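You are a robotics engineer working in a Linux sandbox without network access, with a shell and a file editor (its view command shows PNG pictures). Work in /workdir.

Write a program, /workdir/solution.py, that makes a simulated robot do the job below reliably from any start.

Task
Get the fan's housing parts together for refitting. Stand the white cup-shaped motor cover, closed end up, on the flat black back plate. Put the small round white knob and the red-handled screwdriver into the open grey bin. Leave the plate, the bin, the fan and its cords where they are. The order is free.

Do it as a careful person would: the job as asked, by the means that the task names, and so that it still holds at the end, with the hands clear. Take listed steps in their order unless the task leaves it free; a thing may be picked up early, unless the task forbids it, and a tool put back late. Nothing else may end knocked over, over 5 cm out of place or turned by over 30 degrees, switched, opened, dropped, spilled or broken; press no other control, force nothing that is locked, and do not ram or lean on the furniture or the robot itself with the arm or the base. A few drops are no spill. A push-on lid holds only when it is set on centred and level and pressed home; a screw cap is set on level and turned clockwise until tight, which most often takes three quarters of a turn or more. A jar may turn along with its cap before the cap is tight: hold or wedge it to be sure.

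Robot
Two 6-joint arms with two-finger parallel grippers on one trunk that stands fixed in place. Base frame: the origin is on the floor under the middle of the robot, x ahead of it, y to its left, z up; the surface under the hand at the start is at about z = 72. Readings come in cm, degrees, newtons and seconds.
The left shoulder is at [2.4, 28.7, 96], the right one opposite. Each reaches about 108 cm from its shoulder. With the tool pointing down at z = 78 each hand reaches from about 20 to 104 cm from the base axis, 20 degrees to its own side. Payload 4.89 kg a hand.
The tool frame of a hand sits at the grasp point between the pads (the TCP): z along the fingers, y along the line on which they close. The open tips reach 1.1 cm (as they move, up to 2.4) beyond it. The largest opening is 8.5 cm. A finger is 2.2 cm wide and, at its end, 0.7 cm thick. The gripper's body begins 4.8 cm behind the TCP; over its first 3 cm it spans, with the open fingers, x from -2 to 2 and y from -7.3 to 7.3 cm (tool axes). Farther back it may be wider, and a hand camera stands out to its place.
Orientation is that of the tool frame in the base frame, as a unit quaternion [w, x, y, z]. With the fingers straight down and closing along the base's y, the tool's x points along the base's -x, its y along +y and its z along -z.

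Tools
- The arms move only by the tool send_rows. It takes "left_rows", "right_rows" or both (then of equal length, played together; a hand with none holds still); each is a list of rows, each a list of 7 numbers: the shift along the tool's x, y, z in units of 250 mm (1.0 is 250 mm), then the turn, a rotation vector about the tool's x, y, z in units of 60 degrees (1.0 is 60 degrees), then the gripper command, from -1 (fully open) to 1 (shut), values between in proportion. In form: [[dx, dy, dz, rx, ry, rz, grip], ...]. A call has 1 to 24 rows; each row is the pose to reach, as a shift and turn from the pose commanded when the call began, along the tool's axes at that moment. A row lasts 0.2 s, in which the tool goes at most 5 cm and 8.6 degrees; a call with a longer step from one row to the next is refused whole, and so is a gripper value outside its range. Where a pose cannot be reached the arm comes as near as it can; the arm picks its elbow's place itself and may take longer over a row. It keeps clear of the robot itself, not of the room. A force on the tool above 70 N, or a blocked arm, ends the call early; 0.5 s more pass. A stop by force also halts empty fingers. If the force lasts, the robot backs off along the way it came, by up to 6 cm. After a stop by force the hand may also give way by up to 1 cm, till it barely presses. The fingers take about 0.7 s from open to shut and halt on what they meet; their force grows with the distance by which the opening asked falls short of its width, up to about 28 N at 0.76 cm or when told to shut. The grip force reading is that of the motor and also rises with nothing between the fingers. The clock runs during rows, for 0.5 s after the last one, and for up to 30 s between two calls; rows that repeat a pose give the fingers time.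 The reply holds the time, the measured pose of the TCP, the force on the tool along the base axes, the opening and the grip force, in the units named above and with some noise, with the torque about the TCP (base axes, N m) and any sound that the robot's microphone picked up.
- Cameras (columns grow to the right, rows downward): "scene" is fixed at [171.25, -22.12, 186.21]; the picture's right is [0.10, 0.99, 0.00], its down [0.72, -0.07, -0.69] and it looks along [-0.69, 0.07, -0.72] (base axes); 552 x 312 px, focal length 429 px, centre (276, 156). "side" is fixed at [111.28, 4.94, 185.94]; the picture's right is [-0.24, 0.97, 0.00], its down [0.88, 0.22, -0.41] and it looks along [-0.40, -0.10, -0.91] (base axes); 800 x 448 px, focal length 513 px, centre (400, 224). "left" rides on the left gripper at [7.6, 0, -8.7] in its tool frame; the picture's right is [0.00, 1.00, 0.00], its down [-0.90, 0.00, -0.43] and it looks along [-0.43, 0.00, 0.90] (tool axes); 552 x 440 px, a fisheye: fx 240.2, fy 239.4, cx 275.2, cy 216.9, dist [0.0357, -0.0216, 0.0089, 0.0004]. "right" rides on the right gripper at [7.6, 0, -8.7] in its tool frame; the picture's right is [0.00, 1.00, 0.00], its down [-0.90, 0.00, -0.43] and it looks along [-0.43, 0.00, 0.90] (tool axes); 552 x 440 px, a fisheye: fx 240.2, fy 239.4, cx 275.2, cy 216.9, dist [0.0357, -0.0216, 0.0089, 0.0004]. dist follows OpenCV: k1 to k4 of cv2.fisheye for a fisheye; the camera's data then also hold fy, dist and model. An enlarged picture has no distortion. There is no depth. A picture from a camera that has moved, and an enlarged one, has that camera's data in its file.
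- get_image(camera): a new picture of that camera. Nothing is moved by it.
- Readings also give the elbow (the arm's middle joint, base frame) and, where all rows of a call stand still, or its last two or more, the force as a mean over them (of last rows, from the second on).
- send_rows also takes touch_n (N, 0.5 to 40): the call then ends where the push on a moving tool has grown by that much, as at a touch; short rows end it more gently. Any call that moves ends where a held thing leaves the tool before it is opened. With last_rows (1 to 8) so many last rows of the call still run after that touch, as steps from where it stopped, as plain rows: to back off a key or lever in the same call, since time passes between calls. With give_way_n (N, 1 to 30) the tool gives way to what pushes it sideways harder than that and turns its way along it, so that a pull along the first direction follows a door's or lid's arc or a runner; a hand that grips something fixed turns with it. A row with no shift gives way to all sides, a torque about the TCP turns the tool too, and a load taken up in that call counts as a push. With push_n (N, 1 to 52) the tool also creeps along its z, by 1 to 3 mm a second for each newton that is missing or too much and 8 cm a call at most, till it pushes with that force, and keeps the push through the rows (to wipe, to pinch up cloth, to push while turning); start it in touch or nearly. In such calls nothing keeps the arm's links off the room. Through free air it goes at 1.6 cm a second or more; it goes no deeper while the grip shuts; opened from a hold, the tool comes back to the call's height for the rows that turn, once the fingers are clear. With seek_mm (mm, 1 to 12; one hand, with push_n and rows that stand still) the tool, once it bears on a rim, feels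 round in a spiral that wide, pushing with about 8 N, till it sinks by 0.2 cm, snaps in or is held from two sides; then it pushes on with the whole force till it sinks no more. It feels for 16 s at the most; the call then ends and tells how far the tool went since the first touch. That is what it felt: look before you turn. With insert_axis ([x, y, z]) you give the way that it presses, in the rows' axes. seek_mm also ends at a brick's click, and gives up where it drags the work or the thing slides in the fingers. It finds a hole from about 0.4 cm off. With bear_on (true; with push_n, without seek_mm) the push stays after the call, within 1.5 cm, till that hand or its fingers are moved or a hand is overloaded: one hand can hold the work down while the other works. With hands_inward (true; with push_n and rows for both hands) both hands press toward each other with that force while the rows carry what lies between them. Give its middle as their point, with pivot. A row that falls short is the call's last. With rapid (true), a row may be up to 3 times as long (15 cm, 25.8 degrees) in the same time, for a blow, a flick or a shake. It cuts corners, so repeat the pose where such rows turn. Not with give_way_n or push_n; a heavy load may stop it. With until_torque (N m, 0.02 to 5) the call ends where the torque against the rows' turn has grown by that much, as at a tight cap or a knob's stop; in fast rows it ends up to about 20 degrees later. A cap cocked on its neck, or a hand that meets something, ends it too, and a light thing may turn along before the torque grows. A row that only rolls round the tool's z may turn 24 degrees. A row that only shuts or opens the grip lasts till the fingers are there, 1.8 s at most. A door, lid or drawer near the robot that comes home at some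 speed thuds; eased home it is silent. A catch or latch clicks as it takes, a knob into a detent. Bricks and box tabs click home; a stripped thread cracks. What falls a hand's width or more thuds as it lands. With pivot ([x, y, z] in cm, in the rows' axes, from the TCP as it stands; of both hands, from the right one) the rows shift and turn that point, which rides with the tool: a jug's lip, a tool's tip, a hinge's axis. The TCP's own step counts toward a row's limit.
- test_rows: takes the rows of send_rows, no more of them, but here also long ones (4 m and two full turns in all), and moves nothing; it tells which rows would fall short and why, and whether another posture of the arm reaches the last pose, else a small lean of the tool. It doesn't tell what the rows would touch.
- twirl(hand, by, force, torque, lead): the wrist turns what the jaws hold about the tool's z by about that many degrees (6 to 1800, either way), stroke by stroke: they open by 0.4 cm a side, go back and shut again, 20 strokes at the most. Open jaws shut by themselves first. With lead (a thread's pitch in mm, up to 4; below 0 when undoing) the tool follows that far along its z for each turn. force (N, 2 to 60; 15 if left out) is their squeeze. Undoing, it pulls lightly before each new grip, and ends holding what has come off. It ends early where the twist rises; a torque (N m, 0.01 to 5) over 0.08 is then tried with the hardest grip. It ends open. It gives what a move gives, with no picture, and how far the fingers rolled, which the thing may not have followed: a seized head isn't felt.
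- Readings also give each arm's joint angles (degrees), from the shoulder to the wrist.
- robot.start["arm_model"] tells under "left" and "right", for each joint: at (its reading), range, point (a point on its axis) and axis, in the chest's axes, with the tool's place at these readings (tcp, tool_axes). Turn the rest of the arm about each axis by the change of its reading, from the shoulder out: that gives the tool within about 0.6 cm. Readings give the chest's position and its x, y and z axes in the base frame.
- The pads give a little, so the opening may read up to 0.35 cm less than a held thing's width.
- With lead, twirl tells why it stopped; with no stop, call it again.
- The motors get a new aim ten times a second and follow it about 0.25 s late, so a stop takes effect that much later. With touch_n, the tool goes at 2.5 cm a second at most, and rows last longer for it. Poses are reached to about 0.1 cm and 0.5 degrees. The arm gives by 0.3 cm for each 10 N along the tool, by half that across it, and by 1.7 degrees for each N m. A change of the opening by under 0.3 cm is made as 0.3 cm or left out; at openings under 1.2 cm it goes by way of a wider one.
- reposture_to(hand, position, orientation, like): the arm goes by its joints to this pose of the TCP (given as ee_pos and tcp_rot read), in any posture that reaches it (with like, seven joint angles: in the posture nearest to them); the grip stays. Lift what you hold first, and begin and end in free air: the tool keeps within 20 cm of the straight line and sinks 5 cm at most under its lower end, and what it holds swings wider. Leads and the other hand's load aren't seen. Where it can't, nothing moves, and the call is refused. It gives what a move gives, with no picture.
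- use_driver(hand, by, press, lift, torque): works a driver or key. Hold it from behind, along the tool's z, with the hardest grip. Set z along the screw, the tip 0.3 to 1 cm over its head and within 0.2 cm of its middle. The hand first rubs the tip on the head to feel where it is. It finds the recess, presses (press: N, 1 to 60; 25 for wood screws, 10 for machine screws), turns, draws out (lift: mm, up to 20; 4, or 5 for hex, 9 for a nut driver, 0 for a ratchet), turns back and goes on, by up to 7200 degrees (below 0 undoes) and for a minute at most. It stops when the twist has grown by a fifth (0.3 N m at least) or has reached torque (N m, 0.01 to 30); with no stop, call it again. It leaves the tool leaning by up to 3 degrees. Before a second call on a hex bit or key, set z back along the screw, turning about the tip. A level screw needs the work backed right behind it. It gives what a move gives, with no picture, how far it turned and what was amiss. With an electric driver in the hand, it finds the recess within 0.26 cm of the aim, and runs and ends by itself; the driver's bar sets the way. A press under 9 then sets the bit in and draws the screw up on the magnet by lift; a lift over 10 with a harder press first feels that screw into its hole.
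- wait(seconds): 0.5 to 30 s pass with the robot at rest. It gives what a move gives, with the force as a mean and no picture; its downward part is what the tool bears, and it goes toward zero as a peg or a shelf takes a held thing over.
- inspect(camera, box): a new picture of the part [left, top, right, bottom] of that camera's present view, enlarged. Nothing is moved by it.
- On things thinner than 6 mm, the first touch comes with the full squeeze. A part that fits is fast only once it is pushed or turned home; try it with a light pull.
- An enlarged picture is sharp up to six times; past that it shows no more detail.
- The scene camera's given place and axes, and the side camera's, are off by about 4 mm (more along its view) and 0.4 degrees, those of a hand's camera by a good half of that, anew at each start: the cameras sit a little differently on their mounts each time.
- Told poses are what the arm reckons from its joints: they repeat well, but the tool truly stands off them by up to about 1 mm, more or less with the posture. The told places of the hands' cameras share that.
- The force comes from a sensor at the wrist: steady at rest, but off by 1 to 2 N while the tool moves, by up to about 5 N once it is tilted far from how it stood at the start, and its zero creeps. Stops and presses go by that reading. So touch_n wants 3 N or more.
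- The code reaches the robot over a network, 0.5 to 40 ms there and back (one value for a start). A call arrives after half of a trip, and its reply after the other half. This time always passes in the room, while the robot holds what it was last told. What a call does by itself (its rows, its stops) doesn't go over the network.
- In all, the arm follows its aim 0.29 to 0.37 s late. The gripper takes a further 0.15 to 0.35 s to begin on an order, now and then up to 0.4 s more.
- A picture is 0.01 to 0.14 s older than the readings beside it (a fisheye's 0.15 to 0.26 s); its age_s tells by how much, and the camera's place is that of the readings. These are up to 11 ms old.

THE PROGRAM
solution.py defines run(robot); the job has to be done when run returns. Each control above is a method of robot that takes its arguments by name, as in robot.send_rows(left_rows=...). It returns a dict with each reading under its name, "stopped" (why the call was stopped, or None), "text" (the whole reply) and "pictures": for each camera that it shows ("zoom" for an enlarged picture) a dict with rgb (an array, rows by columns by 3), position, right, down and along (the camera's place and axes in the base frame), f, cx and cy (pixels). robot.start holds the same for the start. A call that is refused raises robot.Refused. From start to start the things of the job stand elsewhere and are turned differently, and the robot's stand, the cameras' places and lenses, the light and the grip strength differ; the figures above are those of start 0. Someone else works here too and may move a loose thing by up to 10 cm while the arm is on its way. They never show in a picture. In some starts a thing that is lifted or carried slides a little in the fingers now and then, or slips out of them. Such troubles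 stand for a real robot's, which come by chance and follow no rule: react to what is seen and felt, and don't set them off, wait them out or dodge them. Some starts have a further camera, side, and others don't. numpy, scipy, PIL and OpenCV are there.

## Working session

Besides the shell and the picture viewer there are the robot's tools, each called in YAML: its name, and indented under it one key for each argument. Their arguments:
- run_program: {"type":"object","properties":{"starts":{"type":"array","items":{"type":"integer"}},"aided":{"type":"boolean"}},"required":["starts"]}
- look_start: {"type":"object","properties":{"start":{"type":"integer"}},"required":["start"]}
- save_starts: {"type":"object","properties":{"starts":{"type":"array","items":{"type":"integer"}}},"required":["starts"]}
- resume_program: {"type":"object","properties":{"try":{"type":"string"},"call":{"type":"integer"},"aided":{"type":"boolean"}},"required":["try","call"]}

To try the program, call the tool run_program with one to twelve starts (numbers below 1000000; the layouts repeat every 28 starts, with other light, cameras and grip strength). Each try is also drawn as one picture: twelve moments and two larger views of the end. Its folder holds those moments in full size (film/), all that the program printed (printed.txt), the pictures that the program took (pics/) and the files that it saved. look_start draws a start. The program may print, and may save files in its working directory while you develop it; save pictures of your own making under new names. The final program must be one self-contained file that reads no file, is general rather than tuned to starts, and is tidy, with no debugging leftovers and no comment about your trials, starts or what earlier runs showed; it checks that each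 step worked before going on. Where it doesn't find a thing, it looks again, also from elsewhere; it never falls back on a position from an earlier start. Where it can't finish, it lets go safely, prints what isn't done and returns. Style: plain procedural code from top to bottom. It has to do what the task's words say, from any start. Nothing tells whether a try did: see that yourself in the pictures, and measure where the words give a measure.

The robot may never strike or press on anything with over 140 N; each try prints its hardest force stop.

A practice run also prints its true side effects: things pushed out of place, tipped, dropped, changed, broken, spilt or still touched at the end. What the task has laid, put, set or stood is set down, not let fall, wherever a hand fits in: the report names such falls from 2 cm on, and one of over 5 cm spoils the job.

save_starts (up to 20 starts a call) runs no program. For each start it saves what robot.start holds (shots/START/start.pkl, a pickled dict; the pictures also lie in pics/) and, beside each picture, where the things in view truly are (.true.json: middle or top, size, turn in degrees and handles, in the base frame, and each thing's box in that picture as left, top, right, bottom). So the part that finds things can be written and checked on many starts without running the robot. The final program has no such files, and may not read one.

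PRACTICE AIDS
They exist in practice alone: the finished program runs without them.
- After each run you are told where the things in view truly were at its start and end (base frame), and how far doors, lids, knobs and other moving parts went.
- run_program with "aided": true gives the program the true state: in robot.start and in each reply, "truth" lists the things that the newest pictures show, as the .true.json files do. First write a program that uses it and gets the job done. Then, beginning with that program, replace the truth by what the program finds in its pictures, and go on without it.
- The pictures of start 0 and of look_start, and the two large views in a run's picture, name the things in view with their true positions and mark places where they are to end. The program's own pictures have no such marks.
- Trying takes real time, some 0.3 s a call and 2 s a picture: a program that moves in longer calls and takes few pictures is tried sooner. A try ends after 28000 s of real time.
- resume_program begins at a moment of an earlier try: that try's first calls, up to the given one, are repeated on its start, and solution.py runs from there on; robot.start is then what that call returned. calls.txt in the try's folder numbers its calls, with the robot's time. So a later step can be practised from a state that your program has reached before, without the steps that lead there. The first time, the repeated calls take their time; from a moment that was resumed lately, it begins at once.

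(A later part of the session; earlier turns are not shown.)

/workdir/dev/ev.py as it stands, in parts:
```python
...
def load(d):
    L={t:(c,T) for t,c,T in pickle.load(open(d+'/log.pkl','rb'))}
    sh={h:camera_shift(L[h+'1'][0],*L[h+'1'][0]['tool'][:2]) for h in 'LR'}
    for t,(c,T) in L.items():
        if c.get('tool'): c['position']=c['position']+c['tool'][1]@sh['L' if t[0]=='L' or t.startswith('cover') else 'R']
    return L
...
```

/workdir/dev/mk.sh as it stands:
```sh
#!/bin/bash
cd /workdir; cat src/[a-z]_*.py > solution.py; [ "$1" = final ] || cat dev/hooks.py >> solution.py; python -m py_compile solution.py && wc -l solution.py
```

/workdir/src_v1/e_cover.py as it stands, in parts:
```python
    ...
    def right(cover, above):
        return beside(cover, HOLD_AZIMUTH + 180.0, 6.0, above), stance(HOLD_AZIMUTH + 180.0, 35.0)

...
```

View /workdir/dev/t.png

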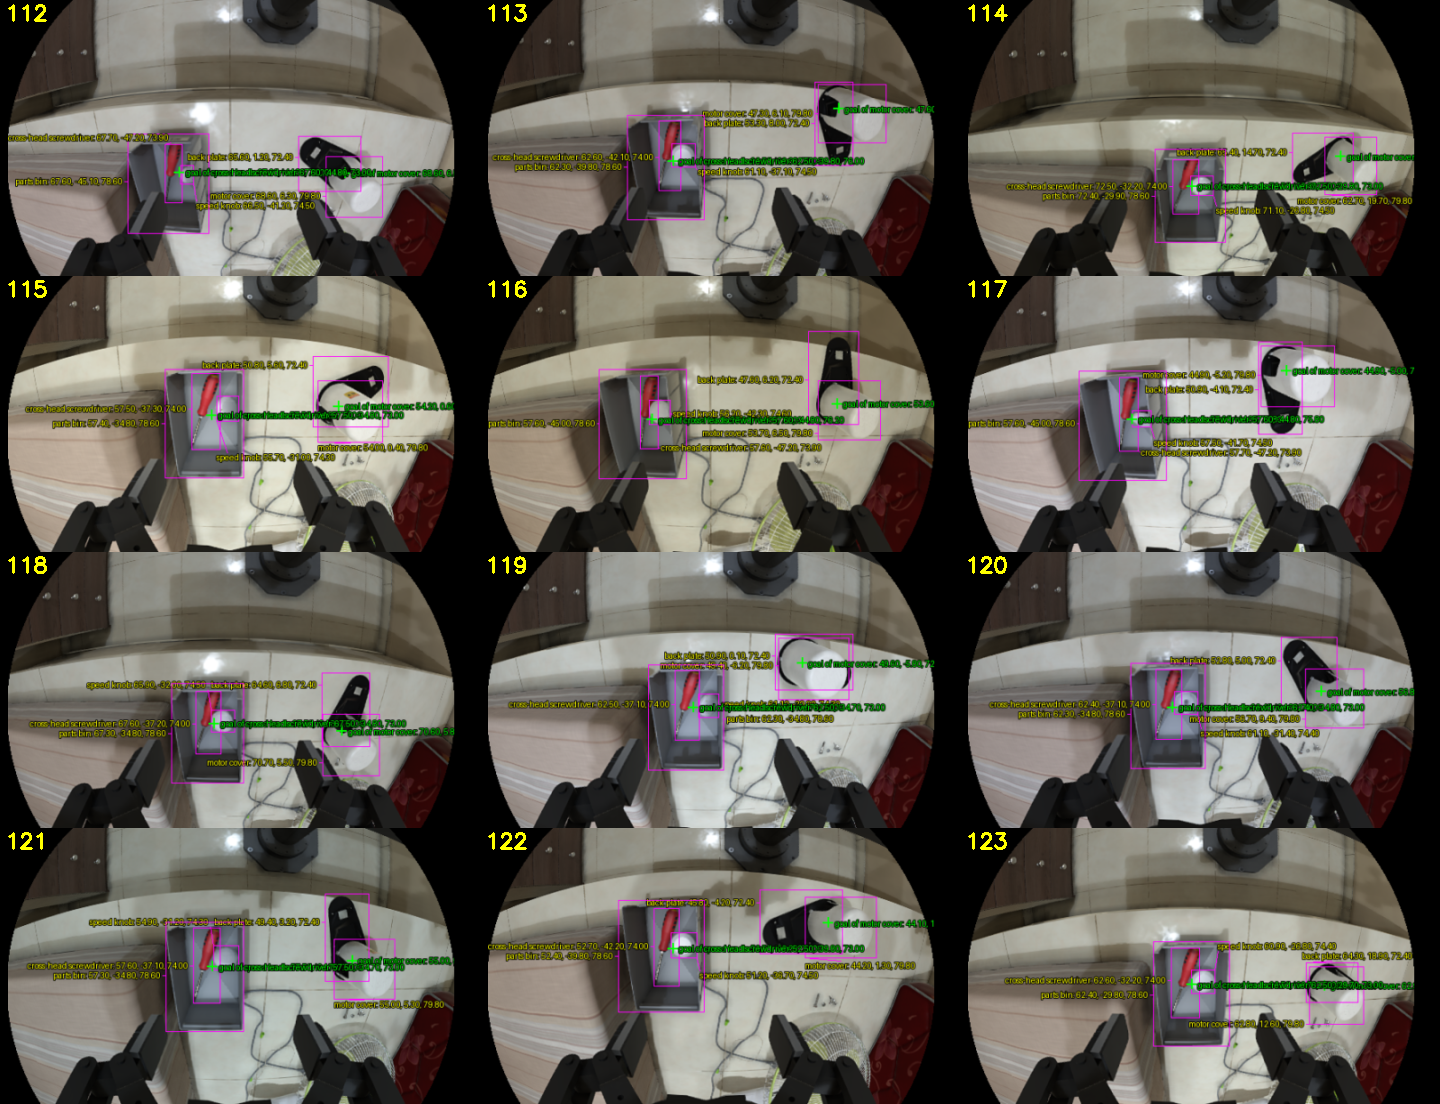

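run_program:
  starts: [124,125,126,127,4711,20483,77777,135790,314159,500003,862041,999983]

```text
start 124: the program ran to its end; ended at 221 s after 121 calls; force stops 0; side effects: none; picture: runs/031_start124/film.png
truly, at the start (base frame, cm): motor cover middle [48.6, 35.5, 79.3], turned -144.0 degrees; back plate middle [49.4, 8.5, 72.4], turned 166.0 degrees; speed knob middle [47.1, -15.7, 73.7], turned -29.0 degrees; parts bin middle [57.4, -30.1, 78.7], turned -89.0 degrees; cross-head screwdriver middle [87.5, -9.4, 73.3], turned 93.0 degrees; pivot bolt middle [73.3, 13.9, 72.5], turned -93.0 degrees; swing cord toggle middle [81.1, -15.0, 72.5], turned -98.0 degrees; front guard middle [94.3, 17.9, 93.0], turned 18.0 degrees
truly, at the end (base frame, cm): motor cover middle [50.8, 14.2, 79.8], turned -144.0 degrees; back plate middle [49.4, 8.5, 72.4], turned 166.0 degrees; speed knob middle [56.3, -26.7, 74.5], turned -145.0 degrees; parts bin middle [57.3, -29.8, 78.6], turned -89.0 degrees; cross-head screwdriver middle [57.6, -32.2, 74.0], turned 73.0 degrees
truly, parts that move: fan rotor turns from 0 (shut) to 360 (open) degrees: 0 at the start, 0 to 0 on the way, 0 at the end; fan base turns from -8 (shut) to 25 (open) degrees: 0 at the start, 0 to 0 on the way, 0 at the end; swivel neck turns from -40 (shut) to 40 (open) degrees: -24.6 at the start, -24.6 to -24.6 on the way, -24.6 at the end
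knob: the knob is not where it was
Done.

start 125: the program ran to its end; ended at 248 s after 122 calls; force stops 0; side effects: none; picture: runs/031_start125/film.png
truly, at the start (base frame, cm): motor cover middle [68.6, 39.6, 79.3], turned -33.0 degrees; back plate middle [64.6, -12.7, 72.4], turned -92.0 degrees; speed knob middle [67.8, -28.5, 73.7], turned -163.0 degrees; parts bin middle [72.4, -45.1, 78.7], turned -89.0 degrees; cross-head screwdriver middle [102.5, -24.4, 73.3], turned 93.0 degrees
truly, at the end (base frame, cm): motor cover middle [58.4, -12.3, 79.8], turned -39.0 degrees; back plate middle [64.6, -12.7, 72.4], turned -92.0 degrees; speed knob middle [71.8, -42.4, 74.5], turned -160.0 degrees; parts bin middle [72.6, -45.0, 78.6], turned -89.0 degrees; cross-head screwdriver middle [72.7, -47.2, 73.9], turned 71.0 degrees
truly, parts that move: fan rotor turns from 0 (shut) to 360 (open) degrees: 0 at the start, 0 to 0 on the way, 0 at the end; fan base turns from -8 (shut) to 25 (open) degrees: 0 at the start, 0 to 0 on the way, 0 at the end; swivel neck turns from -40 (shut) to 40 (open) degrees: -24.6 at the start, -24.6 to -24.6 on the way, -24.6 at the end; clamp screw turns from 0 (shut) to 1440 (open) degrees: 720 at the start, 720 to 720 on the way, 720 at the end
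Done.

start 126: the program ran to its end; ended at 261 s after 136 calls; force stops 0; side effects: none; picture: runs/031_start126/film.png
truly, at the start (base frame, cm): motor cover middle [69.7, 32.1, 79.3], turned -38.0 degrees; back plate middle [59.9, 0.7, 72.4], turned 30.0 degrees; speed knob middle [67.3, -25.2, 73.7], turned 152.0 degrees; parts bin middle [67.4, -40.1, 78.7], turned -89.0 degrees; cross-head screwdriver middle [97.5, -19.4, 73.3], turned 93.0 degrees
truly, at the end (base frame, cm): motor cover middle [62.9, -4.8, 79.8], turned -40.0 degrees; back plate middle [59.9, 0.7, 72.4], turned 30.0 degrees; speed knob middle [66.3, -36.8, 74.5], turned 140.0 degrees; parts bin middle [67.3, -39.7, 78.6], turned -89.0 degrees; cross-head screwdriver middle [67.5, -42.2, 74.0], turned 72.0 degrees
truly, parts that move: fan rotor turns from 0 (shut) to 360 (open) degrees: 0 at the start, 0 to 0 on the way, 0 at the end; fan base turns from -8 (shut) to 25 (open) degrees: 0 at the start, 0 to 0 on the way, 0 at the end; swivel neck turns from -40 (shut) to 40 (open) degrees: -24.6 at the start, -24.6 to -24.6 on the way, -24.6 at the end; clamp screw turns from 0 (shut) to 1440 (open) degrees: 720 at the start, 720 to 720 on the way, 720 at the end
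knob: the knob is not where it was
Done.

start 127: the program ran to its end; ended at 266 s after 141 calls; force stops 0; side effects: none; picture: runs/031_start127/film.png
truly, at the start (base frame, cm): motor cover middle [58.4, 40.1, 79.3], turned -97.0 degrees; back plate middle [64.8, 14.7, 72.4], turned 159.0 degrees; speed knob middle [72.3, -14.7, 73.7], turned -140.0 degrees; parts bin middle [72.4, -30.1, 78.7], turned -89.0 degrees; cross-head screwdriver middle [102.5, -9.4, 73.3], turned 93.0 degrees
truly, at the end (base frame, cm): motor cover middle [67.3, 20.1, 79.8], turned -100.0 degrees; back plate middle [64.8, 14.7, 72.4], turned 159.0 degrees; speed knob middle [74.2, -28.3, 74.4], turned 96.0 degrees; parts bin middle [72.4, -30.0, 78.6], turned -89.0 degrees; cross-head screwdriver middle [72.6, -32.2, 73.9], turned 72.0 degrees
truly, parts that move: fan rotor turns from 0 (shut) to 360 (open) degrees: 0 at the start, 0 to 0 on the way, 0 at the end; fan base turns from -8 (shut) to 25 (open) degrees: 0 at the start, 0 to 0 on the way, 0 at the end; swivel neck turns from -40 (shut) to 40 (open) degrees: -24.6 at the start, -24.6 to -24.6 on the way, -24.6 at the end
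knob: stopped in row 2 (right hand): the held thing left the tool; the commanded pose is now the measured one
knob: stopped in row 6 (right hand): the held thing left the tool; the commanded pose is now the measured one
Done.

start 4711: the program ran to its end; ended at 243 s after 125 calls; force stops 0; side effects: none; picture: runs/031_start4711/film.png
truly, at the start (base frame, cm): motor cover middle [58.4, 40.1, 79.3], turned -149.0 degrees; back plate middle [50.9, 0.1, 72.4], turned -12.0 degrees; speed knob middle [48.8, -21.7, 73.7], turned 147.0 degrees; parts bin middle [62.4, -35.1, 78.7], turned -89.0 degrees; cross-head screwdriver middle [92.5, -14.4, 73.3], turned 93.0 degrees
truly, at the end (base frame, cm): motor cover middle [49.4, -6.4, 79.8], turned -156.0 degrees; back plate middle [50.9, 0.1, 72.4], turned -12.0 degrees; speed knob middle [62.6, -32.3, 74.5], turned 119.0 degrees; parts bin middle [62.6, -35.0, 78.6], turned -89.0 degrees; cross-head screwdriver middle [62.8, -37.1, 73.9], turned 72.0 degrees
truly, parts that move: fan rotor turns from 0 (shut) to 360 (open) degrees: 0 at the start, 0 to 0 on the way, 0 at the end; fan base turns from -8 (shut) to 25 (open) degrees: 0 at the start, 0 to 0 on the way, 0 at the end; swivel neck turns from -40 (shut) to 40 (open) degrees: -24.6 at the start, -24.6 to -24.6 on the way, -24.6 at the end; clamp screw turns from 0 (shut) to 1440 (open) degrees: 720 at the start, 720 to 720 on the way, 720 at the end
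Done.

start 20483: the program ran to its end; ended at 227 s after 123 calls; force stops 0; side effects: none; picture: runs/031_start20483/film.png
truly, at the start (base frame, cm): motor cover middle [58.4, 40.1, 79.3], turned -97.0 degrees; back plate middle [64.8, 14.7, 72.4], turned 159.0 degrees; speed knob middle [72.3, -14.7, 73.7], turned -140.0 degrees; parts bin middle [72.4, -30.1, 78.7], turned -89.0 degrees; cross-head screwdriver middle [102.5, -9.4, 73.3], turned 93.0 degrees
truly, at the end (base frame, cm): motor cover middle [67.2, 20.2, 79.8], turned -97.0 degrees; back plate middle [64.8, 14.7, 72.4], turned 159.0 degrees; speed knob middle [71.2, -27.0, 74.5], turned -140.0 degrees; parts bin middle [72.4, -29.8, 78.6], turned -89.0 degrees; cross-head screwdriver middle [72.6, -32.0, 74.0], turned 72.0 degrees
truly, parts that move: clamp screw turns from 0 (shut) to 1440 (open) degrees: 720 at the start, 720 to 720 on the way, 720 at the end; fan base turns from -8 (shut) to 25 (open) degrees: 0 at the start, 0 to 0 on the way, 0 at the end; fan rotor turns from 0 (shut) to 360 (open) degrees: 0 at the start, 0 to 0 on the way, 0 at the end; swivel neck turns from -40 (shut) to 40 (open) degrees: -24.6 at the start, -24.6 to -24.6 on the way, -24.6 at the end
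Done.

start 77777: the program ran to its end; ended at 263 s after 141 calls; force stops 0; side effects: none; picture: runs/031_start77777/film.png
truly, at the start (base frame, cm): motor cover middle [75.0, 48.9, 79.3], turned -81.0 degrees; back plate middle [67.0, 22.3, 72.4], turned 25.0 degrees; speed knob middle [68.4, -11.9, 73.7], turned 130.0 degrees; parts bin middle [72.4, -30.1, 78.7], turned -89.0 degrees; cross-head screwdriver middle [102.5, -9.4, 73.3], turned 93.0 degrees
truly, at the end (base frame, cm): motor cover middle [69.7, 16.6, 79.8], turned -73.0 degrees; back plate middle [67.0, 22.3, 72.4], turned 25.0 degrees; speed knob middle [71.2, -26.9, 74.6], turned 131.0 degrees; parts bin middle [72.4, -30.0, 78.6], turned -89.0 degrees; cross-head screwdriver middle [72.2, -32.0, 73.9], turned 72.0 degrees
truly, parts that move: fan rotor turns from 0 (shut) to 360 (open) degrees: 0 at the start, 0 to 0 on the way, 0 at the end; fan base turns from -8 (shut) to 25 (open) degrees: 0 at the start, 0 to 0 on the way, 0 at the end; swivel neck turns from -40 (shut) to 40 (open) degrees: -24.6 at the start, -24.6 to -24.6 on the way, -24.6 at the end
Done.

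start 135790: the program ran to its end; ended at 237 s after 124 calls; force stops 0; side effects: none; picture: runs/031_start135790/film.png
truly, at the start (base frame, cm): motor cover middle [47.6, 33.7, 79.3], turned 37.0 degrees; back plate middle [44.6, 0.8, 72.4], turned 10.0 degrees; speed knob middle [41.4, -24.9, 73.7], turned -85.0 degrees; parts bin middle [52.4, -45.1, 78.7], turned -89.0 degrees; cross-head screwdriver middle [82.5, -24.4, 73.3], turned 93.0 degrees; swing cord toggle middle [76.1, -30.0, 72.5], turned -98.0 degrees; mains cord middle [80.0, -27.8, 73.1]
truly, at the end (base frame, cm): motor cover middle [45.5, -5.2, 79.8], turned 34.0 degrees; back plate middle [44.6, 0.8, 72.4], turned 10.0 degrees; speed knob middle [50.6, -41.1, 74.3], turned -73.0 degrees; parts bin middle [52.3, -44.8, 78.6], turned -89.0 degrees; cross-head screwdriver middle [52.6, -47.3, 74.0], turned 71.0 degrees
truly, parts that move: clamp screw turns from 0 (shut) to 1440 (open) degrees: 720 at the start, 720 to 720 on the way, 720 at the end; fan base turns from -8 (shut) to 25 (open) degrees: 0 at the start, 0 to 0 on the way, 0 at the end; fan rotor turns from 0 (shut) to 360 (open) degrees: 0 at the start, 0 to 0 on the way, 0 at the end; speed switch turns from 0 (shut) to 360 (open) degrees: -0 at the start, -0 to -0 on the way, -0 at the end; swivel neck turns from -40 (shut) to 40 (open) degrees: -24.6 at the start, -24.6 to -24.6 on the way, -24.6 at the end
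Done.

start 314159: the program ran to its end; ended at 236 s after 126 calls; force stops 0; side effects: none; picture: runs/031_start314159/film.png
truly, at the start (base frame, cm): motor cover middle [58.4, 46.2, 79.3], turned -3.0 degrees; back plate middle [65.4, 17.2, 72.4], turned 33.0 degrees; speed knob middle [58.7, -26.7, 73.7], turned 76.0 degrees; parts bin middle [72.4, -40.1, 78.7], turned -89.0 degrees; cross-head screwdriver middle [102.5, -19.4, 73.3], turned 93.0 degrees
truly, at the end (base frame, cm): motor cover middle [68.3, 11.7, 79.8], turned -9.0 degrees; back plate middle [65.4, 17.2, 72.4], turned 33.0 degrees; speed knob middle [71.0, -36.0, 74.3], turned 55.0 degrees; parts bin middle [72.3, -39.8, 78.6], turned -89.0 degrees; cross-head screwdriver middle [72.6, -42.0, 74.0], turned 72.0 degrees
truly, parts that move: fan rotor turns from 0 (shut) to 360 (open) degrees: 0 at the start, 0 to 0 on the way, 0 at the end; fan base turns from -8 (shut) to 25 (open) degrees: 0 at the start, 0 to 0 on the way, 0 at the end; swivel neck turns from -40 (shut) to 40 (open) degrees: -24.6 at the start, -24.6 to -24.6 on the way, -24.6 at the end; speed switch turns from 0 (shut) to 360 (open) degrees: -0 at the start, -0 to -0 on the way, -0 at the end
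Done.

start 500003: the program ran to its end; ended at 296 s after 151 calls; force stops 0; side effects: none; picture: runs/031_start500003/film.png
truly, at the start (base frame, cm): motor cover middle [58.4, 40.1, 79.3], turned -149.0 degrees; back plate middle [50.9, 0.1, 72.4], turned -12.0 degrees; speed knob middle [48.8, -21.7, 73.7], turned 147.0 degrees; parts bin middle [62.4, -35.1, 78.7], turned -89.0 degrees; cross-head screwdriver middle [92.5, -14.4, 73.3], turned 93.0 degrees
truly, at the end (base frame, cm): motor cover middle [49.6, -6.2, 79.8], turned -140.0 degrees; back plate middle [50.9, 0.1, 72.4], turned -12.0 degrees; speed knob middle [60.8, -32.0, 74.5], turned 133.0 degrees; parts bin middle [62.3, -34.8, 78.6], turned -89.0 degrees; cross-head screwdriver middle [62.4, -37.1, 74.0], turned 71.0 degrees
truly, parts that move: fan rotor turns from 0 (shut) to 360 (open) degrees: 0 at the start, 0 to 0 on the way, 0 at the end; fan base turns from -8 (shut) to 25 (open) degrees: 0 at the start, 0 to 0 on the way, 0 at the end; swivel neck turns from -40 (shut) to 40 (open) degrees: -24.6 at the start, -24.6 to -24.6 on the way, -24.6 at the end
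motor cover: the motor cover is not where it was
Done.

start 862041: the program ran to its end; ended at 254 s after 133 calls; force stops 0; side effects: none; picture: runs/031_start862041/film.png
truly, at the start (base frame, cm): motor cover middle [48.3, 18.6, 79.3], turned -12.0 degrees; back plate middle [50.9, -4.1, 72.4], turned -82.0 degrees; speed knob middle [47.1, -30.9, 73.7], turned -155.0 degrees; parts bin middle [57.4, -45.1, 78.7], turned -89.0 degrees; cross-head screwdriver middle [87.5, -24.4, 73.3], turned 93.0 degrees; pivot bolt middle [73.3, -1.1, 72.5], turned -93.0 degrees; front guard middle [94.3, 2.9, 93.0], turned 18.0 degrees; pivot nut middle [75.0, 2.1, 72.3], turned -70.0 degrees; swing cord toggle middle [81.1, -30.0, 72.5], turned -98.0 degrees; fan rotor middle [96.5, 2.8, 89.9], turned to 0.0 degrees (shut 0.0, open 360.0)
truly, at the end (base frame, cm): motor cover middle [44.6, -5.1, 79.8], turned -8.0 degrees; back plate middle [50.9, -4.1, 72.4], turned -82.0 degrees; speed knob middle [55.7, -42.2, 74.5], turned -155.0 degrees; parts bin middle [57.3, -44.8, 78.6], turned -89.0 degrees; cross-head screwdriver middle [57.4, -47.4, 74.0], turned 72.0 degrees
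truly, parts that move: fan rotor turns from 0 (shut) to 360 (open) degrees: 0 at the start, 0 to 0 on the way, 0 at the end; fan base turns from -8 (shut) to 25 (open) degrees: 0 at the start, 0 to 0 on the way, 0 at the end; swivel neck turns from -40 (shut) to 40 (open) degrees: -24.6 at the start, -24.6 to -24.6 on the way, -24.6 at the end
motor cover: the motor cover is not where it was
Done.

start 999983: the program ran to its end; ended at 229 s after 122 calls; force stops 0; side effects: none; picture: runs/031_start999983/film.png
truly, at the start (base frame, cm): motor cover middle [60.6, 19.6, 79.3], turned -84.0 degrees; back plate middle [47.4, -3.2, 72.4], turned 33.0 degrees; speed knob middle [52.0, -26.6, 73.7], turned 155.0 degrees; parts bin middle [57.4, -40.1, 78.7], turned -89.0 degrees; cross-head screwdriver middle [87.5, -19.4, 73.3], turned 93.0 degrees; front guard middle [94.3, 7.9, 93.0], turned 18.0 degrees; pivot bolt middle [73.3, 3.9, 72.5], turned -93.0 degrees; pivot nut middle [75.0, 7.1, 72.3], turned -70.0 degrees; fan rotor middle [96.5, 7.8, 89.9], turned to 0.0 degrees (shut 0.0, open 360.0)
truly, at the end (base frame, cm): motor cover middle [50.8, -8.6, 79.8], turned -83.0 degrees; back plate middle [47.4, -3.2, 72.4], turned 33.0 degrees; speed knob middle [55.7, -36.8, 74.5], turned 165.0 degrees; parts bin middle [57.4, -39.8, 78.6], turned -89.0 degrees; cross-head screwdriver middle [57.6, -42.3, 74.0], turned 72.0 degrees
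truly, parts that move: fan rotor turns from 0 (shut) to 360 (open) degrees: 0 at the start, 0 to 0 on the way, 0 at the end; fan base turns from -8 (shut) to 25 (open) degrees: 0 at the start, 0 to 0 on the way, 0 at the end; swivel neck turns from -40 (shut) to 40 (open) degrees: -24.6 at the start, -24.6 to -24.6 on the way, -24.6 at the end
Done.
```

```bash
cd /workdir && sed -n 30,66p runs/031_start127/calls.txt | tr '\n' ';'; echo; ls runs/031_start127/pics/*right.png | xargs -n1 basename | tr '\n' ' '; echo; ls runs/031_start127/film; echo; ls runs/031_start77777/pics/*.png | xargs -n1 basename | tr '\n' ' '; python - <<'E'
import cv2,glob,numpy as np,json
fs=sorted(glob.glob('runs/031_start127/pics/*right.png'))[12:24]
ims=[]
for f in fs:
    i=cv2.resize(cv2.imread(f),(360,287)); j=json.load(open(f[:-4]+'.json'))
    cv2.putText(i,f.split('/')[-1][:3]+' '+str(np.round(j['position']).astype(int)),(5,18),0,0.5,(0,255,255),1); ims.append(i)
while len(ims)%4: ims.append(ims[0]*0)
cv2.imwrite('dev/t2.png',np.vstack([np.hstack(ims[k:k+4]) for k in range(0,len(ims),4)]))
E
```

```text
30 57.2 s get_image;31 61.0 s send_rows;32 61.0 s get_image;33 63.1 s send_rows;34 63.1 s get_image;35 66.8 s send_rows;36 66.8 s get_image;37 73.1 s send_rows;38 73.1 s get_image;39 79.1 s send_rows;40 79.1 s get_image;41 82.7 s send_rows;42 84.2 s send_rows;43 86.0 s send_rows;44 87.5 s send_rows;45 89.4 s send_rows;46 90.6 s send_rows;47 92.7 s send_rows;48 93.8 s send_rows;49 102.1 s send_rows;50 103.2 s send_rows;51 104.9 s send_rows;52 106.9 s send_rows;53 110.4 s send_rows;54 110.4 s get_image;55 112.3 s send_rows;56 112.3 s get_image;57 116.7 s send_rows;58 116.7 s get_image;59 122.8 s send_rows;60 122.8 s get_image;61 127.4 s send_rows;62 127.4 s get_image;63 131.0 s send_rows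;64 132.3 s send_rows;65 134.5 s send_rows;66 135.8 s send_rows;
000_right.png 003_right.png 006_right.png 008_right.png 011_right.png 013_right.png 016_right.png 025_right.png 036_right.png 038_right.png 041_right.png 043_right.png 046_right.png 049_right.png 052_right.png 070_right.png 072_right.png 075_right.png 077_right.png 080_right.png 094_right.png 097_right.png 133_right.png 136_right.png 
00_0s.png
01_23s.png
02_43s.png
03_55s.png
04_73s.png
05_89s.png
06_117s.png
07_142s.png
08_169s.png
09_196s.png
10_231s.png
11_266s.png

000_left.png 000_right.png 000_scene.png 000_side.png 003_right.png 006_right.png 008_right.png 011_right.png 013_right.png 016_right.png 025_right.png 034_right.png 037_right.png 039_right.png 042_right.png 044_right.png 047_right.png 050_right.png 060_right.png 069_right.png 072_right.png 075_left.png 078_left.png 080_left.png 082_left.png 085_left.png 091_left.png 094_left.png 105_left.png 107_left.png 112_left.png 114_left.png 124_left.png 126_left.png 131_left.png 132_right.png 134_left.png 135_right.png 168_left.png 170_left.png 
```

View /workdir/dev/t2.png

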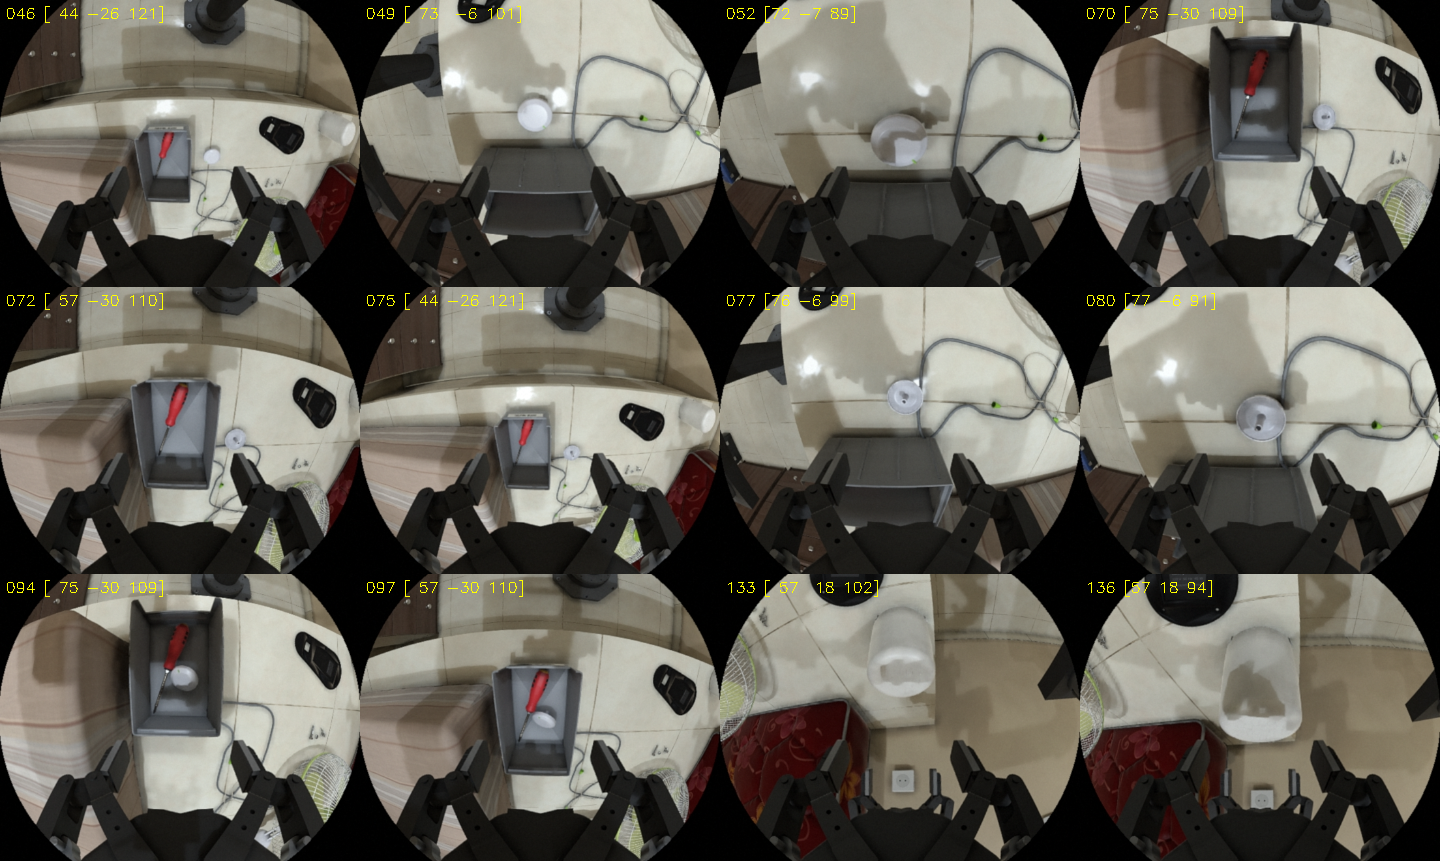

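View /workdir/runs/031_start77777/film.png

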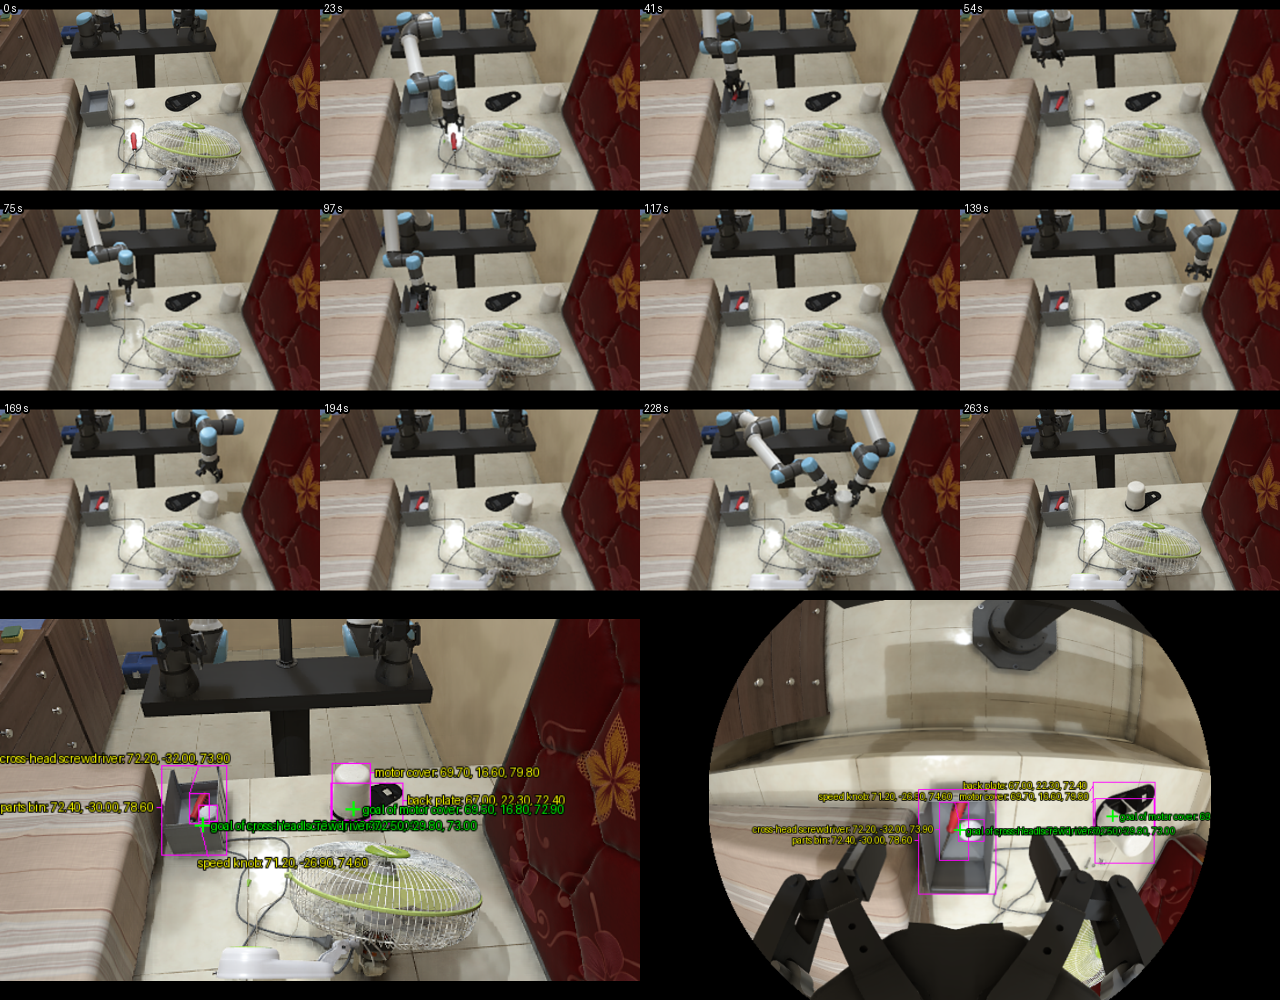

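```bash
cd /workdir && cp solution.py dev/final_v4.py && sed -n 63,80p runs/031_start127/calls.txt | tr '\n' ';'; echo; cat dev/knobtrack.py | head -20; dev/mk.sh
```

```text
63 131.0 s send_rows;64 132.3 s send_rows;65 134.5 s send_rows;66 135.8 s send_rows;67 137.9 s send_rows;68 139.6 s send_rows;69 141.2 s send_rows;70 142.5 s send_rows;71 144.1 s send_rows;72 145.2 s send_rows;73 149.1 s send_rows;74 149.1 s get_image;75 151.0 s send_rows;76 151.0 s get_image;77 155.3 s send_rows;78 156.5 s send_rows;79 156.5 s get_image;80 158.2 s send_rows;
exec(open('/workdir/dev/base.py').read())
for d in sorted(sum([glob.glob('/workdir/runs/'+a) for a in sys.argv[1:]],[])):
    L=rd(d); last=None; out=[]; b=None
    for i,e in enumerate(L):
        if e[0] in('move','look'):
            t=e[3].get('speed knob'); b=e[3].get('parts bin',b)
            if t and b and (last is None or np.linalg.norm(np.subtract(t['centre'],last))>0.5):
                out.append(F(np.subtract(t['centre'],[*b['centre'][:2],72]))+f"t{t['tilt']}"); last=t['centre']
        if e[0]=='move' and e[1][1]=='set_opening' and e[1][2]=='pick_up': out.append(f"grip z{e[2]['right_ee_pos'][2]-72:.1f} w{e[2]['right_gripper_width']}")
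    print(d.split('/')[-1],' '.join(out))
948 solution.py
```

run_program:
  starts: [127,107]
  aided: true

```text
start 127: the program ran to its end; ended at 259 s after 135 calls; force stops 0; side effects: none; picture: runs/032_start127/film.png
truly, at the start (base frame, cm): motor cover middle [58.4, 40.1, 79.3], turned -97.0 degrees; back plate middle [64.8, 14.7, 72.4], turned 159.0 degrees; speed knob middle [72.3, -14.7, 73.7], turned -140.0 degrees; parts bin middle [72.4, -30.1, 78.7], turned -89.0 degrees; cross-head screwdriver middle [102.5, -9.4, 73.3], turned 93.0 degrees
truly, at the end (base frame, cm): motor cover middle [67.3, 20.3, 79.8], turned -100.0 degrees; back plate middle [64.8, 14.7, 72.4], turned 159.0 degrees; speed knob middle [71.5, -26.7, 74.6], turned -32.0 degrees; parts bin middle [72.6, -30.0, 78.6], turned -89.0 degrees; cross-head screwdriver middle [72.7, -32.0, 73.9], turned 72.0 degrees
truly, parts that move: fan rotor turns from 0 (shut) to 360 (open) degrees: 0 at the start, 0 to 0 on the way, 0 at the end; fan base turns from -8 (shut) to 25 (open) degrees: 0 at the start, 0 to 0 on the way, 0 at the end; swivel neck turns from -40 (shut) to 40 (open) degrees: -24.6 at the start, -24.6 to -24.6 on the way, -24.6 at the end
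knob: the knob is not where it was
Done.

start 107: the program ran to its end; ended at 275 s after 140 calls; force stops 0; side effects: none; picture: runs/032_start107/film.png
truly, at the start (base frame, cm): motor cover middle [58.9, 51.6, 79.3], turned -79.0 degrees; back plate middle [48.4, 5.1, 72.4], turned 58.0 degrees; speed knob middle [47.1, -13.1, 73.7], turned 33.0 degrees; parts bin middle [57.4, -30.1, 78.7], turned -89.0 degrees; cross-head screwdriver middle [87.5, -9.4, 73.3], turned 93.0 degrees; front guard middle [94.3, 17.9, 93.0], turned 18.0 degrees
truly, at the end (base frame, cm): motor cover middle [53.6, 1.5, 79.8], turned -76.0 degrees; back plate middle [48.4, 5.1, 72.4], turned 58.0 degrees; speed knob middle [54.7, -26.4, 74.3], turned 48.0 degrees; parts bin middle [57.4, -29.8, 78.6], turned -89.0 degrees; cross-head screwdriver middle [57.7, -32.4, 74.0], turned 71.0 degrees
truly, parts that move: fan base turns from -8 (shut) to 25 (open) degrees: 0 at the start, 0 to 0 on the way, 0 at the end; fan rotor turns from 0 (shut) to 360 (open) degrees: 0 at the start, 0 to 0 on the way, 0 at the end; swivel neck turns from -40 (shut) to 40 (open) degrees: -24.6 at the start, -24.6 to -24.6 on the way, -24.6 at the end
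Done.
```

```bash
cd /workdir && cp dev/final_v4.py solution.py && for f in $(grep -lE "pick_up/set_opening.* w(0\.[5-9]|1\.[0-4])" runs/*/trace.txt); do echo "== $f"; grep -A9 -E "pick_up/set_opening.* w(0\.[5-9]|1\.[0-4])" $f | grep -v "see#" | cut -c1-150; done | tail -90; echo; grep -l "left the tool" runs/*/printed.txt | tr '\n' ' '
```

```text
== runs/024_start2/trace.txt
135.5 pick_up/set_opening R[73.4 -19.1 75.7] F[-2.2 -0.8 3.1] w0.97 
136.8 pick_up/arrive R[73.5 -19.1 77.3] F[-0.2 -0.7 -0.9] w0.97 
138.5 rise/rise R[73.5 -16.2 91.0] F[-0.4 -0.3 -0.9] w0.97 
140.2 set_in_bin/arrive R[70.8 -27.1 91.1] F[0.5 -0.3 -0.3] w0.97 
      held#81 speed knob in tool [0.58 -0.01 1.77] tilt 163
147.0 bring_to_bin/set_in_bin R[70.8 -26.6 77.4] F[0.1 -1.0 -0.2] w0.97 
148.3 bring_to_bin/set_in_bin R[70.8 -26.6 76.8] F[0.0 -0.6 1.4] w0.97 stopped in row 4 (right hand): the force on the tool changed by as much as was 
150.0 let_go/set_opening R[70.8 -26.6 76.8] F[-0.4 -0.5 0.5] w2.25 
151.7 let_go/set_opening R[70.8 -26.6 76.8] F[-0.2 -0.4 0.5] w3.53 
== runs/024_start23/trace.txt
110.0 pick_up/set_opening R[52.0 -14.3 75.6] F[0.2 0.0 0.1] w0.91 
111.3 pick_up/arrive R[51.9 -14.3 77.4] F[0.1 0.0 -1.1] w0.91 
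115.3 bring_to_bin/pick_up R[59.2 -16.8 77.4] F[-1.1 0.3 -0.3] w0.91 
117.0 rise/rise R[59.2 -14.8 91.0] F[-0.8 0.4 -0.4] w0.91 
122.9 bring_to_bin/back_out R[59.2 -14.8 91.0] F[-0.5 0.2 -0.5] w0.0 
124.6 let_go/set_opening R[59.2 -14.8 91.0] F[-0.9 0.5 -0.3] w1.27 
125.7 rise/rise R[59.2 -14.3 94.0] F[0.1 0.8 -0.7] w1.27 
129.4 bring_to_bin/view_bin R[65.4 -29.7 99.0] F[-1.3 0.1 -0.1] w8.52 
131.3 bring_to_bin/view_bin R[49.4 -29.9 101.0] F[0.4 -0.3 0.5] w8.52 
--
154.3 pick_up/set_opening R[59.0 -15.5 75.6] F[-0.7 0.1 0.4] w0.89 
155.6 pick_up/arrive R[59.0 -15.4 77.4] F[-0.2 -0.4 -0.5] w0.89 
157.0 bring_to_bin/pick_up R[59.2 -16.7 77.4] F[-0.7 0.5 0.3] w0.89 
158.7 rise/rise R[59.1 -14.8 91.1] F[0.0 0.2 -0.4] w0.89 
160.6 set_in_bin/arrive R[55.9 -28.0 91.0] F[0.8 -0.4 -0.3] w0.89 
      held#97 speed knob in tool [0.24 0.05 1.90] tilt 167
167.3 bring_to_bin/set_in_bin R[55.9 -27.1 77.5] F[0.6 0.2 0.5] w0.89 
168.8 bring_to_bin/set_in_bin R[56.0 -27.0 76.7] F[0.8 -0.2 2.3] w0.89 stopped in row 5 (right hand): the force on the tool changed by as much as was 
170.6 let_go/set_opening R[56.0 -27.0 76.7] F[0.4 -0.1 0.4] w2.21 
== runs/024_start6/trace.txt
127.7 pick_up/set_opening R[51.1 -15.5 75.6] F[0.2 -0.4 -0.7] w0.92 
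129.0 pick_up/arrive R[51.1 -15.6 77.4] F[-0.6 -1.0 -1.0] w0.92 
137.4 bring_to_bin/pick_up R[68.9 -21.6 77.4] F[-0.3 -0.3 -0.5] w0.92 
139.1 rise/rise R[68.8 -19.7 91.0] F[0.2 -0.9 -0.9] w0.92 
140.9 set_in_bin/arrive R[65.8 -31.7 91.0] F[0.9 0.4 -0.7] w0.92 
      held#85 speed knob in tool [0.13 -0.00 1.83] tilt 170
147.6 bring_to_bin/set_in_bin R[65.8 -31.7 77.3] F[0.3 -0.1 -0.2] w0.92 
149.0 bring_to_bin/set_in_bin R[65.7 -31.7 76.5] F[-0.3 -0.2 0.0] w0.92 stopped in row 4 (right hand): the force on the tool changed by as much as was
150.7 let_go/set_opening R[65.7 -31.7 76.5] F[-0.7 -0.7 -0.8] w2.21 
== runs/025_start12/trace.txt
166.5 pick_up/set_opening R[53.0 -16.0 75.6] F[0.8 0.6 0.2] w0.91 
168.0 pick_up/arrive R[53.0 -16.0 77.4] F[0.3 0.4 -0.3] w0.91 
171.8 bring_to_bin/pick_up R[60.0 -16.7 77.4] F[0.1 0.7 0.4] w0.91 
173.5 pick_up/rise R[60.0 -14.7 91.0] F[0.5 0.2 -0.5] w0.91 
175.4 set_in_bin/arrive R[55.8 -28.0 91.2] F[1.2 0.0 -0.1] w0.91 
      held#107 speed knob in tool [0.14 -0.03 1.85] tilt 166
182.1 set_in_bin/set_in_bin R[55.9 -27.2 77.5] F[1.2 0.1 0.3] w0.91 
183.5 set_in_bin/set_in_bin R[55.8 -27.1 76.7] F[1.3 0.0 1.9] w0.91 stopped in row 5 (right hand): the force on the tool changed by as much as was ask
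185.2 let_go/set_opening R[55.8 -27.1 76.7] F[1.0 0.0 0.9] w2.2 
== runs/027_start78/trace.txt
85.5 pick_up/set_opening R[47.1 -12.2 75.6] F[0.2 0.0 -0.1] w0.91 
87.0 pick_up/arrive R[47.0 -12.2 77.3] F[-0.2 -0.1 -0.4] w0.91 
96.0 bring_to_bin/pick_up R[65.4 -21.7 77.5] F[-0.2 0.3 -0.4] w0.91 
97.6 pick_up/rise R[65.2 -19.8 91.0] F[0.0 -0.2 -0.8] w0.91 
99.3 set_in_bin/arrive R[61.0 -32.8 91.1] F[-0.2 0.5 -0.2] w0.91 
      held#65 speed knob in tool [0.20 -0.05 1.81] tilt 168
105.9 bring_to_bin/set_in_bin R[60.9 -32.0 77.6] F[-0.2 -0.1 0.1] w0.91 
107.4 bring_to_bin/set_in_bin R[61.0 -32.0 76.6] F[0.6 0.8 1.2] w0.91 stopped in row 5 (right hand): the force on the tool changed by as much as was a
108.8 let_go/set_opening R[61.0 -32.0 76.6] F[0.1 0.6 -0.4] w2.2 
== runs/028_start80/trace.txt
113.0 pick_up/set_opening R[63.3 -20.3 75.7] F[0.4 -0.1 1.8] w0.94 
114.4 pick_up/arrive R[63.4 -20.2 77.4] F[0.1 -0.3 -0.2] w0.94 
119.2 bring_to_bin/pick_up R[70.2 -26.9 77.5] F[0.7 0.3 0.4] w0.94 
120.9 pick_up/rise R[70.2 -24.9 91.0] F[0.5 0.1 0.6] w0.94 
122.8 set_in_bin/arrive R[65.9 -37.9 91.1] F[-0.3 -0.7 0.6] w0.94 
      held#75 speed knob in tool [0.22 0.03 1.87] tilt 169
129.6 bring_to_bin/set_in_bin R[65.9 -37.0 77.5] F[0.5 -0.6 0.3] w0.94 
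131.1 bring_to_bin/set_in_bin R[65.8 -37.0 76.7] F[0.6 -0.4 1.7] w0.94 stopped in row 5 (right hand): the force on the tool changed by as much as was 
132.8 let_go/set_opening R[65.8 -37.1 76.7] F[0.1 -0.1 0.6] w2.23 
== runs/028_start82/trace.txt
111.1 pick_up/set_opening R[73.1 -17.6 75.6] F[-0.7 1.1 1.5] w0.92 
112.4 pick_up/arrive R[73.1 -17.7 77.4] F[-0.7 1.1 -0.4] w0.92 
114.2 bring_to_bin/pick_up R[75.3 -16.8 77.4] F[-0.6 0.7 0.4] w0.92 
115.8 pick_up/rise R[75.2 -14.8 91.0] F[-0.6 0.7 -0.2] w0.92 
117.6 set_in_bin/arrive R[71.1 -27.9 91.1] F[0.0 0.7 0.9] w0.92 
      held#75 speed knob in tool [0.38 -0.01 1.89] tilt 163
124.3 bring_to_bin/set_in_bin R[71.0 -27.1 77.5] F[-0.4 0.4 1.7] w0.92 
125.6 bring_to_bin/set_in_bin R[71.0 -27.1 76.8] F[0.0 0.7 2.6] w0.92 stopped in row 4 (right hand): the force on the tool changed by as much as was a
127.3 let_go/set_opening R[71.0 -27.1 76.8] F[-0.2 0.5 1.6] w2.2 
== runs/032_start127/trace.txt
109.7 pick_up/set_opening R[66.1 -13.2 75.6] F[0.8 0.0 0.5] w0.96 
111.2 pick_up/arrive R[66.1 -13.1 77.4] F[0.3 0.3 -0.3] w0.96 
116.0 bring_to_bin/pick_up R[75.3 -16.6 77.4] F[-0.4 0.4 0.0] w0.96 
117.7 pick_up/rise R[75.3 -14.7 91.1] F[0.0 -0.2 -0.3] w0.96 
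119.5 set_in_bin/arrive R[71.0 -27.8 91.1] F[0.2 1.3 -0.1] w0.96 
      held#75 speed knob in tool [0.14 0.03 1.82] tilt 168
126.1 bring_to_bin/set_in_bin R[70.9 -26.9 77.5] F[-0.2 0.0 0.5] w0.92 
127.6 bring_to_bin/set_in_bin R[71.0 -26.9 76.6] F[0.3 0.4 0.9] w0.92 stopped in row 5 (right hand): the force on the tool changed by as much as was a
129.2 let_go/set_opening R[71.0 -26.9 76.6] F[-0.2 0.1 0.4] w2.2 

runs/012_start40/printed.txt runs/020_start51/printed.txt runs/021_start51/printed.txt runs/026_start59/printed.txt runs/029_start107/printed.txt runs/031_start127/printed.txt 
```

```bash
cd /workdir && cmp solution.py runs/031_start127/solution.py && echo identical && grep -c "DEV HOOKS" solution.py; sed -n 1,42p solution.py; echo ...; grep -n "#" solution.py | grep -v -- "-----" ; echo ...; tail -48 solution.py
```

```text
identical
0
"""Stand the motor cover on the back plate; put the knob and the screwdriver into the bin.

The right hand carries the screwdriver and the knob.  The cover is wider than the jaws open,
so the left hand slides it up to the plate, clear of the mattress that stands beside it,
and both hands lift it between their open fingers.
Things are found by matching their outlines in the hand cameras' pictures.
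Lengths are in cm, angles in degrees, forces in N, all in the base frame.
"""
import math
from functools import partial

import cv2
import numpy as np
from scipy.spatial.transform import Rotation

TABLE = 72.0
UP = np.array([0.0, 0.0, 1.0])
FINGERS_DOWN = np.diag([-1.0, 1.0, -1.0])
FULL_OPENING = 8.5
HANDS = ("left", "right")
ATTEMPTS = 5
TOUCH = 4.0

CLEAR_HEIGHT = 94.0
ARM_FOOT = {"left": np.array([6.0, 42.0, 96.0]), "right": np.array([6.0, -42.0, 96.0])}
PARKED = {"left": (48.0, 30.0, 112.0), "right": (48.0, -30.0, 112.0)}
# A lookout is a place for the hand (x, y, z) and the lean of its wrist.
LOOKOUTS = {"left": [(52, 28, 112, 10), (60, 18, 110, 6), (48, 40, 110, 16), (54, 4, 112, 6), (46, 30, 108, -4)],
            "right": [(52, -26, 112, 0), (52, -40, 110, 0), (50, -10, 110, 0), (66, -24, 108, 12), (62, -20, 102, -12)]}

SCREWDRIVER_LEAN = 16.0
HOLD_AZIMUTH, HOLD_HEIGHT, SQUEEZE = 80.0, 11.5, 12.0

PLATE_WIDE, PLATE_NARROW, PLATE_LENGTH, PLATE_SEAT = 6.75, 4.4, 14.5, 0.6
BIN_HALF_LENGTH, BIN_HALF_WIDTH, BIN_HEIGHT, BIN_FLOOR = 11.75, 7.5, 12.6, 0.4
COVER_HEIGHT, COVER_FOOT = 14.6, 6.3
MATTRESS_BULGE = (3.0, 0.0)


# ---------------------------------------------------------------- geometry

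def turn(axis, angle):
...
27:# A lookout is a place for the hand (x, y, z) and the lean of its wrist.
158:# An outline is an array of rows (point, direction, thickness) in the thing's own frame, running
159:# counterclockwise seen from above.  Its silhouette lies that thickness outside each point.
214:# A pose is (x, y, z, yaw, roll).  The origins: the middle of the knob's rim, the foot of the cover
215:# and of the bin, the middle of the plate's wide end, and the gripping place on the screwdriver's handle.
216:# A shape gives its outline, points inside it and their colour, the ways it can rest, the steps by which
217:# its pose is refined and the least match that counts.  The knob rests on its stem, its cap or its rim.
256:        # Seen from the side, a cup's wall and foot take the place of the near part of its top edge.
297:        # An outline seen edge-on would fit any straight line, so it counts for less.
354:# The rig is a dict with the robot, its last readings, the openings asked, the cameras' shifts
355:# and what the hands hold.  A step that fails raises RuntimeError, and its part of the job begins anew.
611:        # The knob can roll, so it stays low until it is beside the bin and well off the table's edge.
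...
    low = {hand: tool(rig, hand) for hand in HANDS if tool(rig, hand)[0][2] < CLEAR_HEIGHT - 0.5}
    if low:
        move(rig, {hand: (at_height(place, CLEAR_HEIGHT + 2.0), axes) for hand, (place, axes) in low.items()}, step=2.0)


def bring_to_plate(rig):
    """Tells whether the cover was seen on the plate in the end; the last round only lets go and looks."""
    plate = corner = None
    for attempt in range(ATTEMPTS + 3):
        try:
            release_cover(rig)
            park(rig, "right")
            plate, cover = view_plate(rig, plate, find(rig, "left", COVER))
            if apart(cover, plate) < 1.2:
                return True
            if attempt == ATTEMPTS + 2:
                break
            if corner is None:
                corner = view_mattress(rig, cover)
            plan = plan_slide(cover, plate, corner)
            if plan is None:
                carry_cover(rig, cover, plate)
            else:
                slide_cover(rig, cover, *plan)
        except rig["troubles"] as trouble:
            print(f"motor cover: {trouble}")
    return False


# ---------------------------------------------------------------- the job

def run(robot):
    rig = {"robot": robot, "readings": robot.start, "troubles": (RuntimeError, robot.Refused),
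           "asked": dict.fromkeys(HANDS, FULL_OPENING), "camera shift": {},
           "bin": None, "taken from": None, "way out": None, "between hands": False}
    for hand in HANDS:
        rig["camera shift"][hand] = camera_shift(robot.start["pictures"][hand], *tool(rig, hand))
    undone = [shape["name"] for shape in (SCREWDRIVER, KNOB) if not bring_to_bin(rig, shape)]
    if not bring_to_plate(rig):
        undone.append(COVER["name"])
    try:
        release_cover(rig)
        back_out(rig)
        for hand in HANDS:
            park(rig, hand)
    except rig["troubles"] as trouble:
        print(f"clearing the hands: {trouble}")
    print("Not done: " + ", ".join(undone) if undone else "Done.")
```

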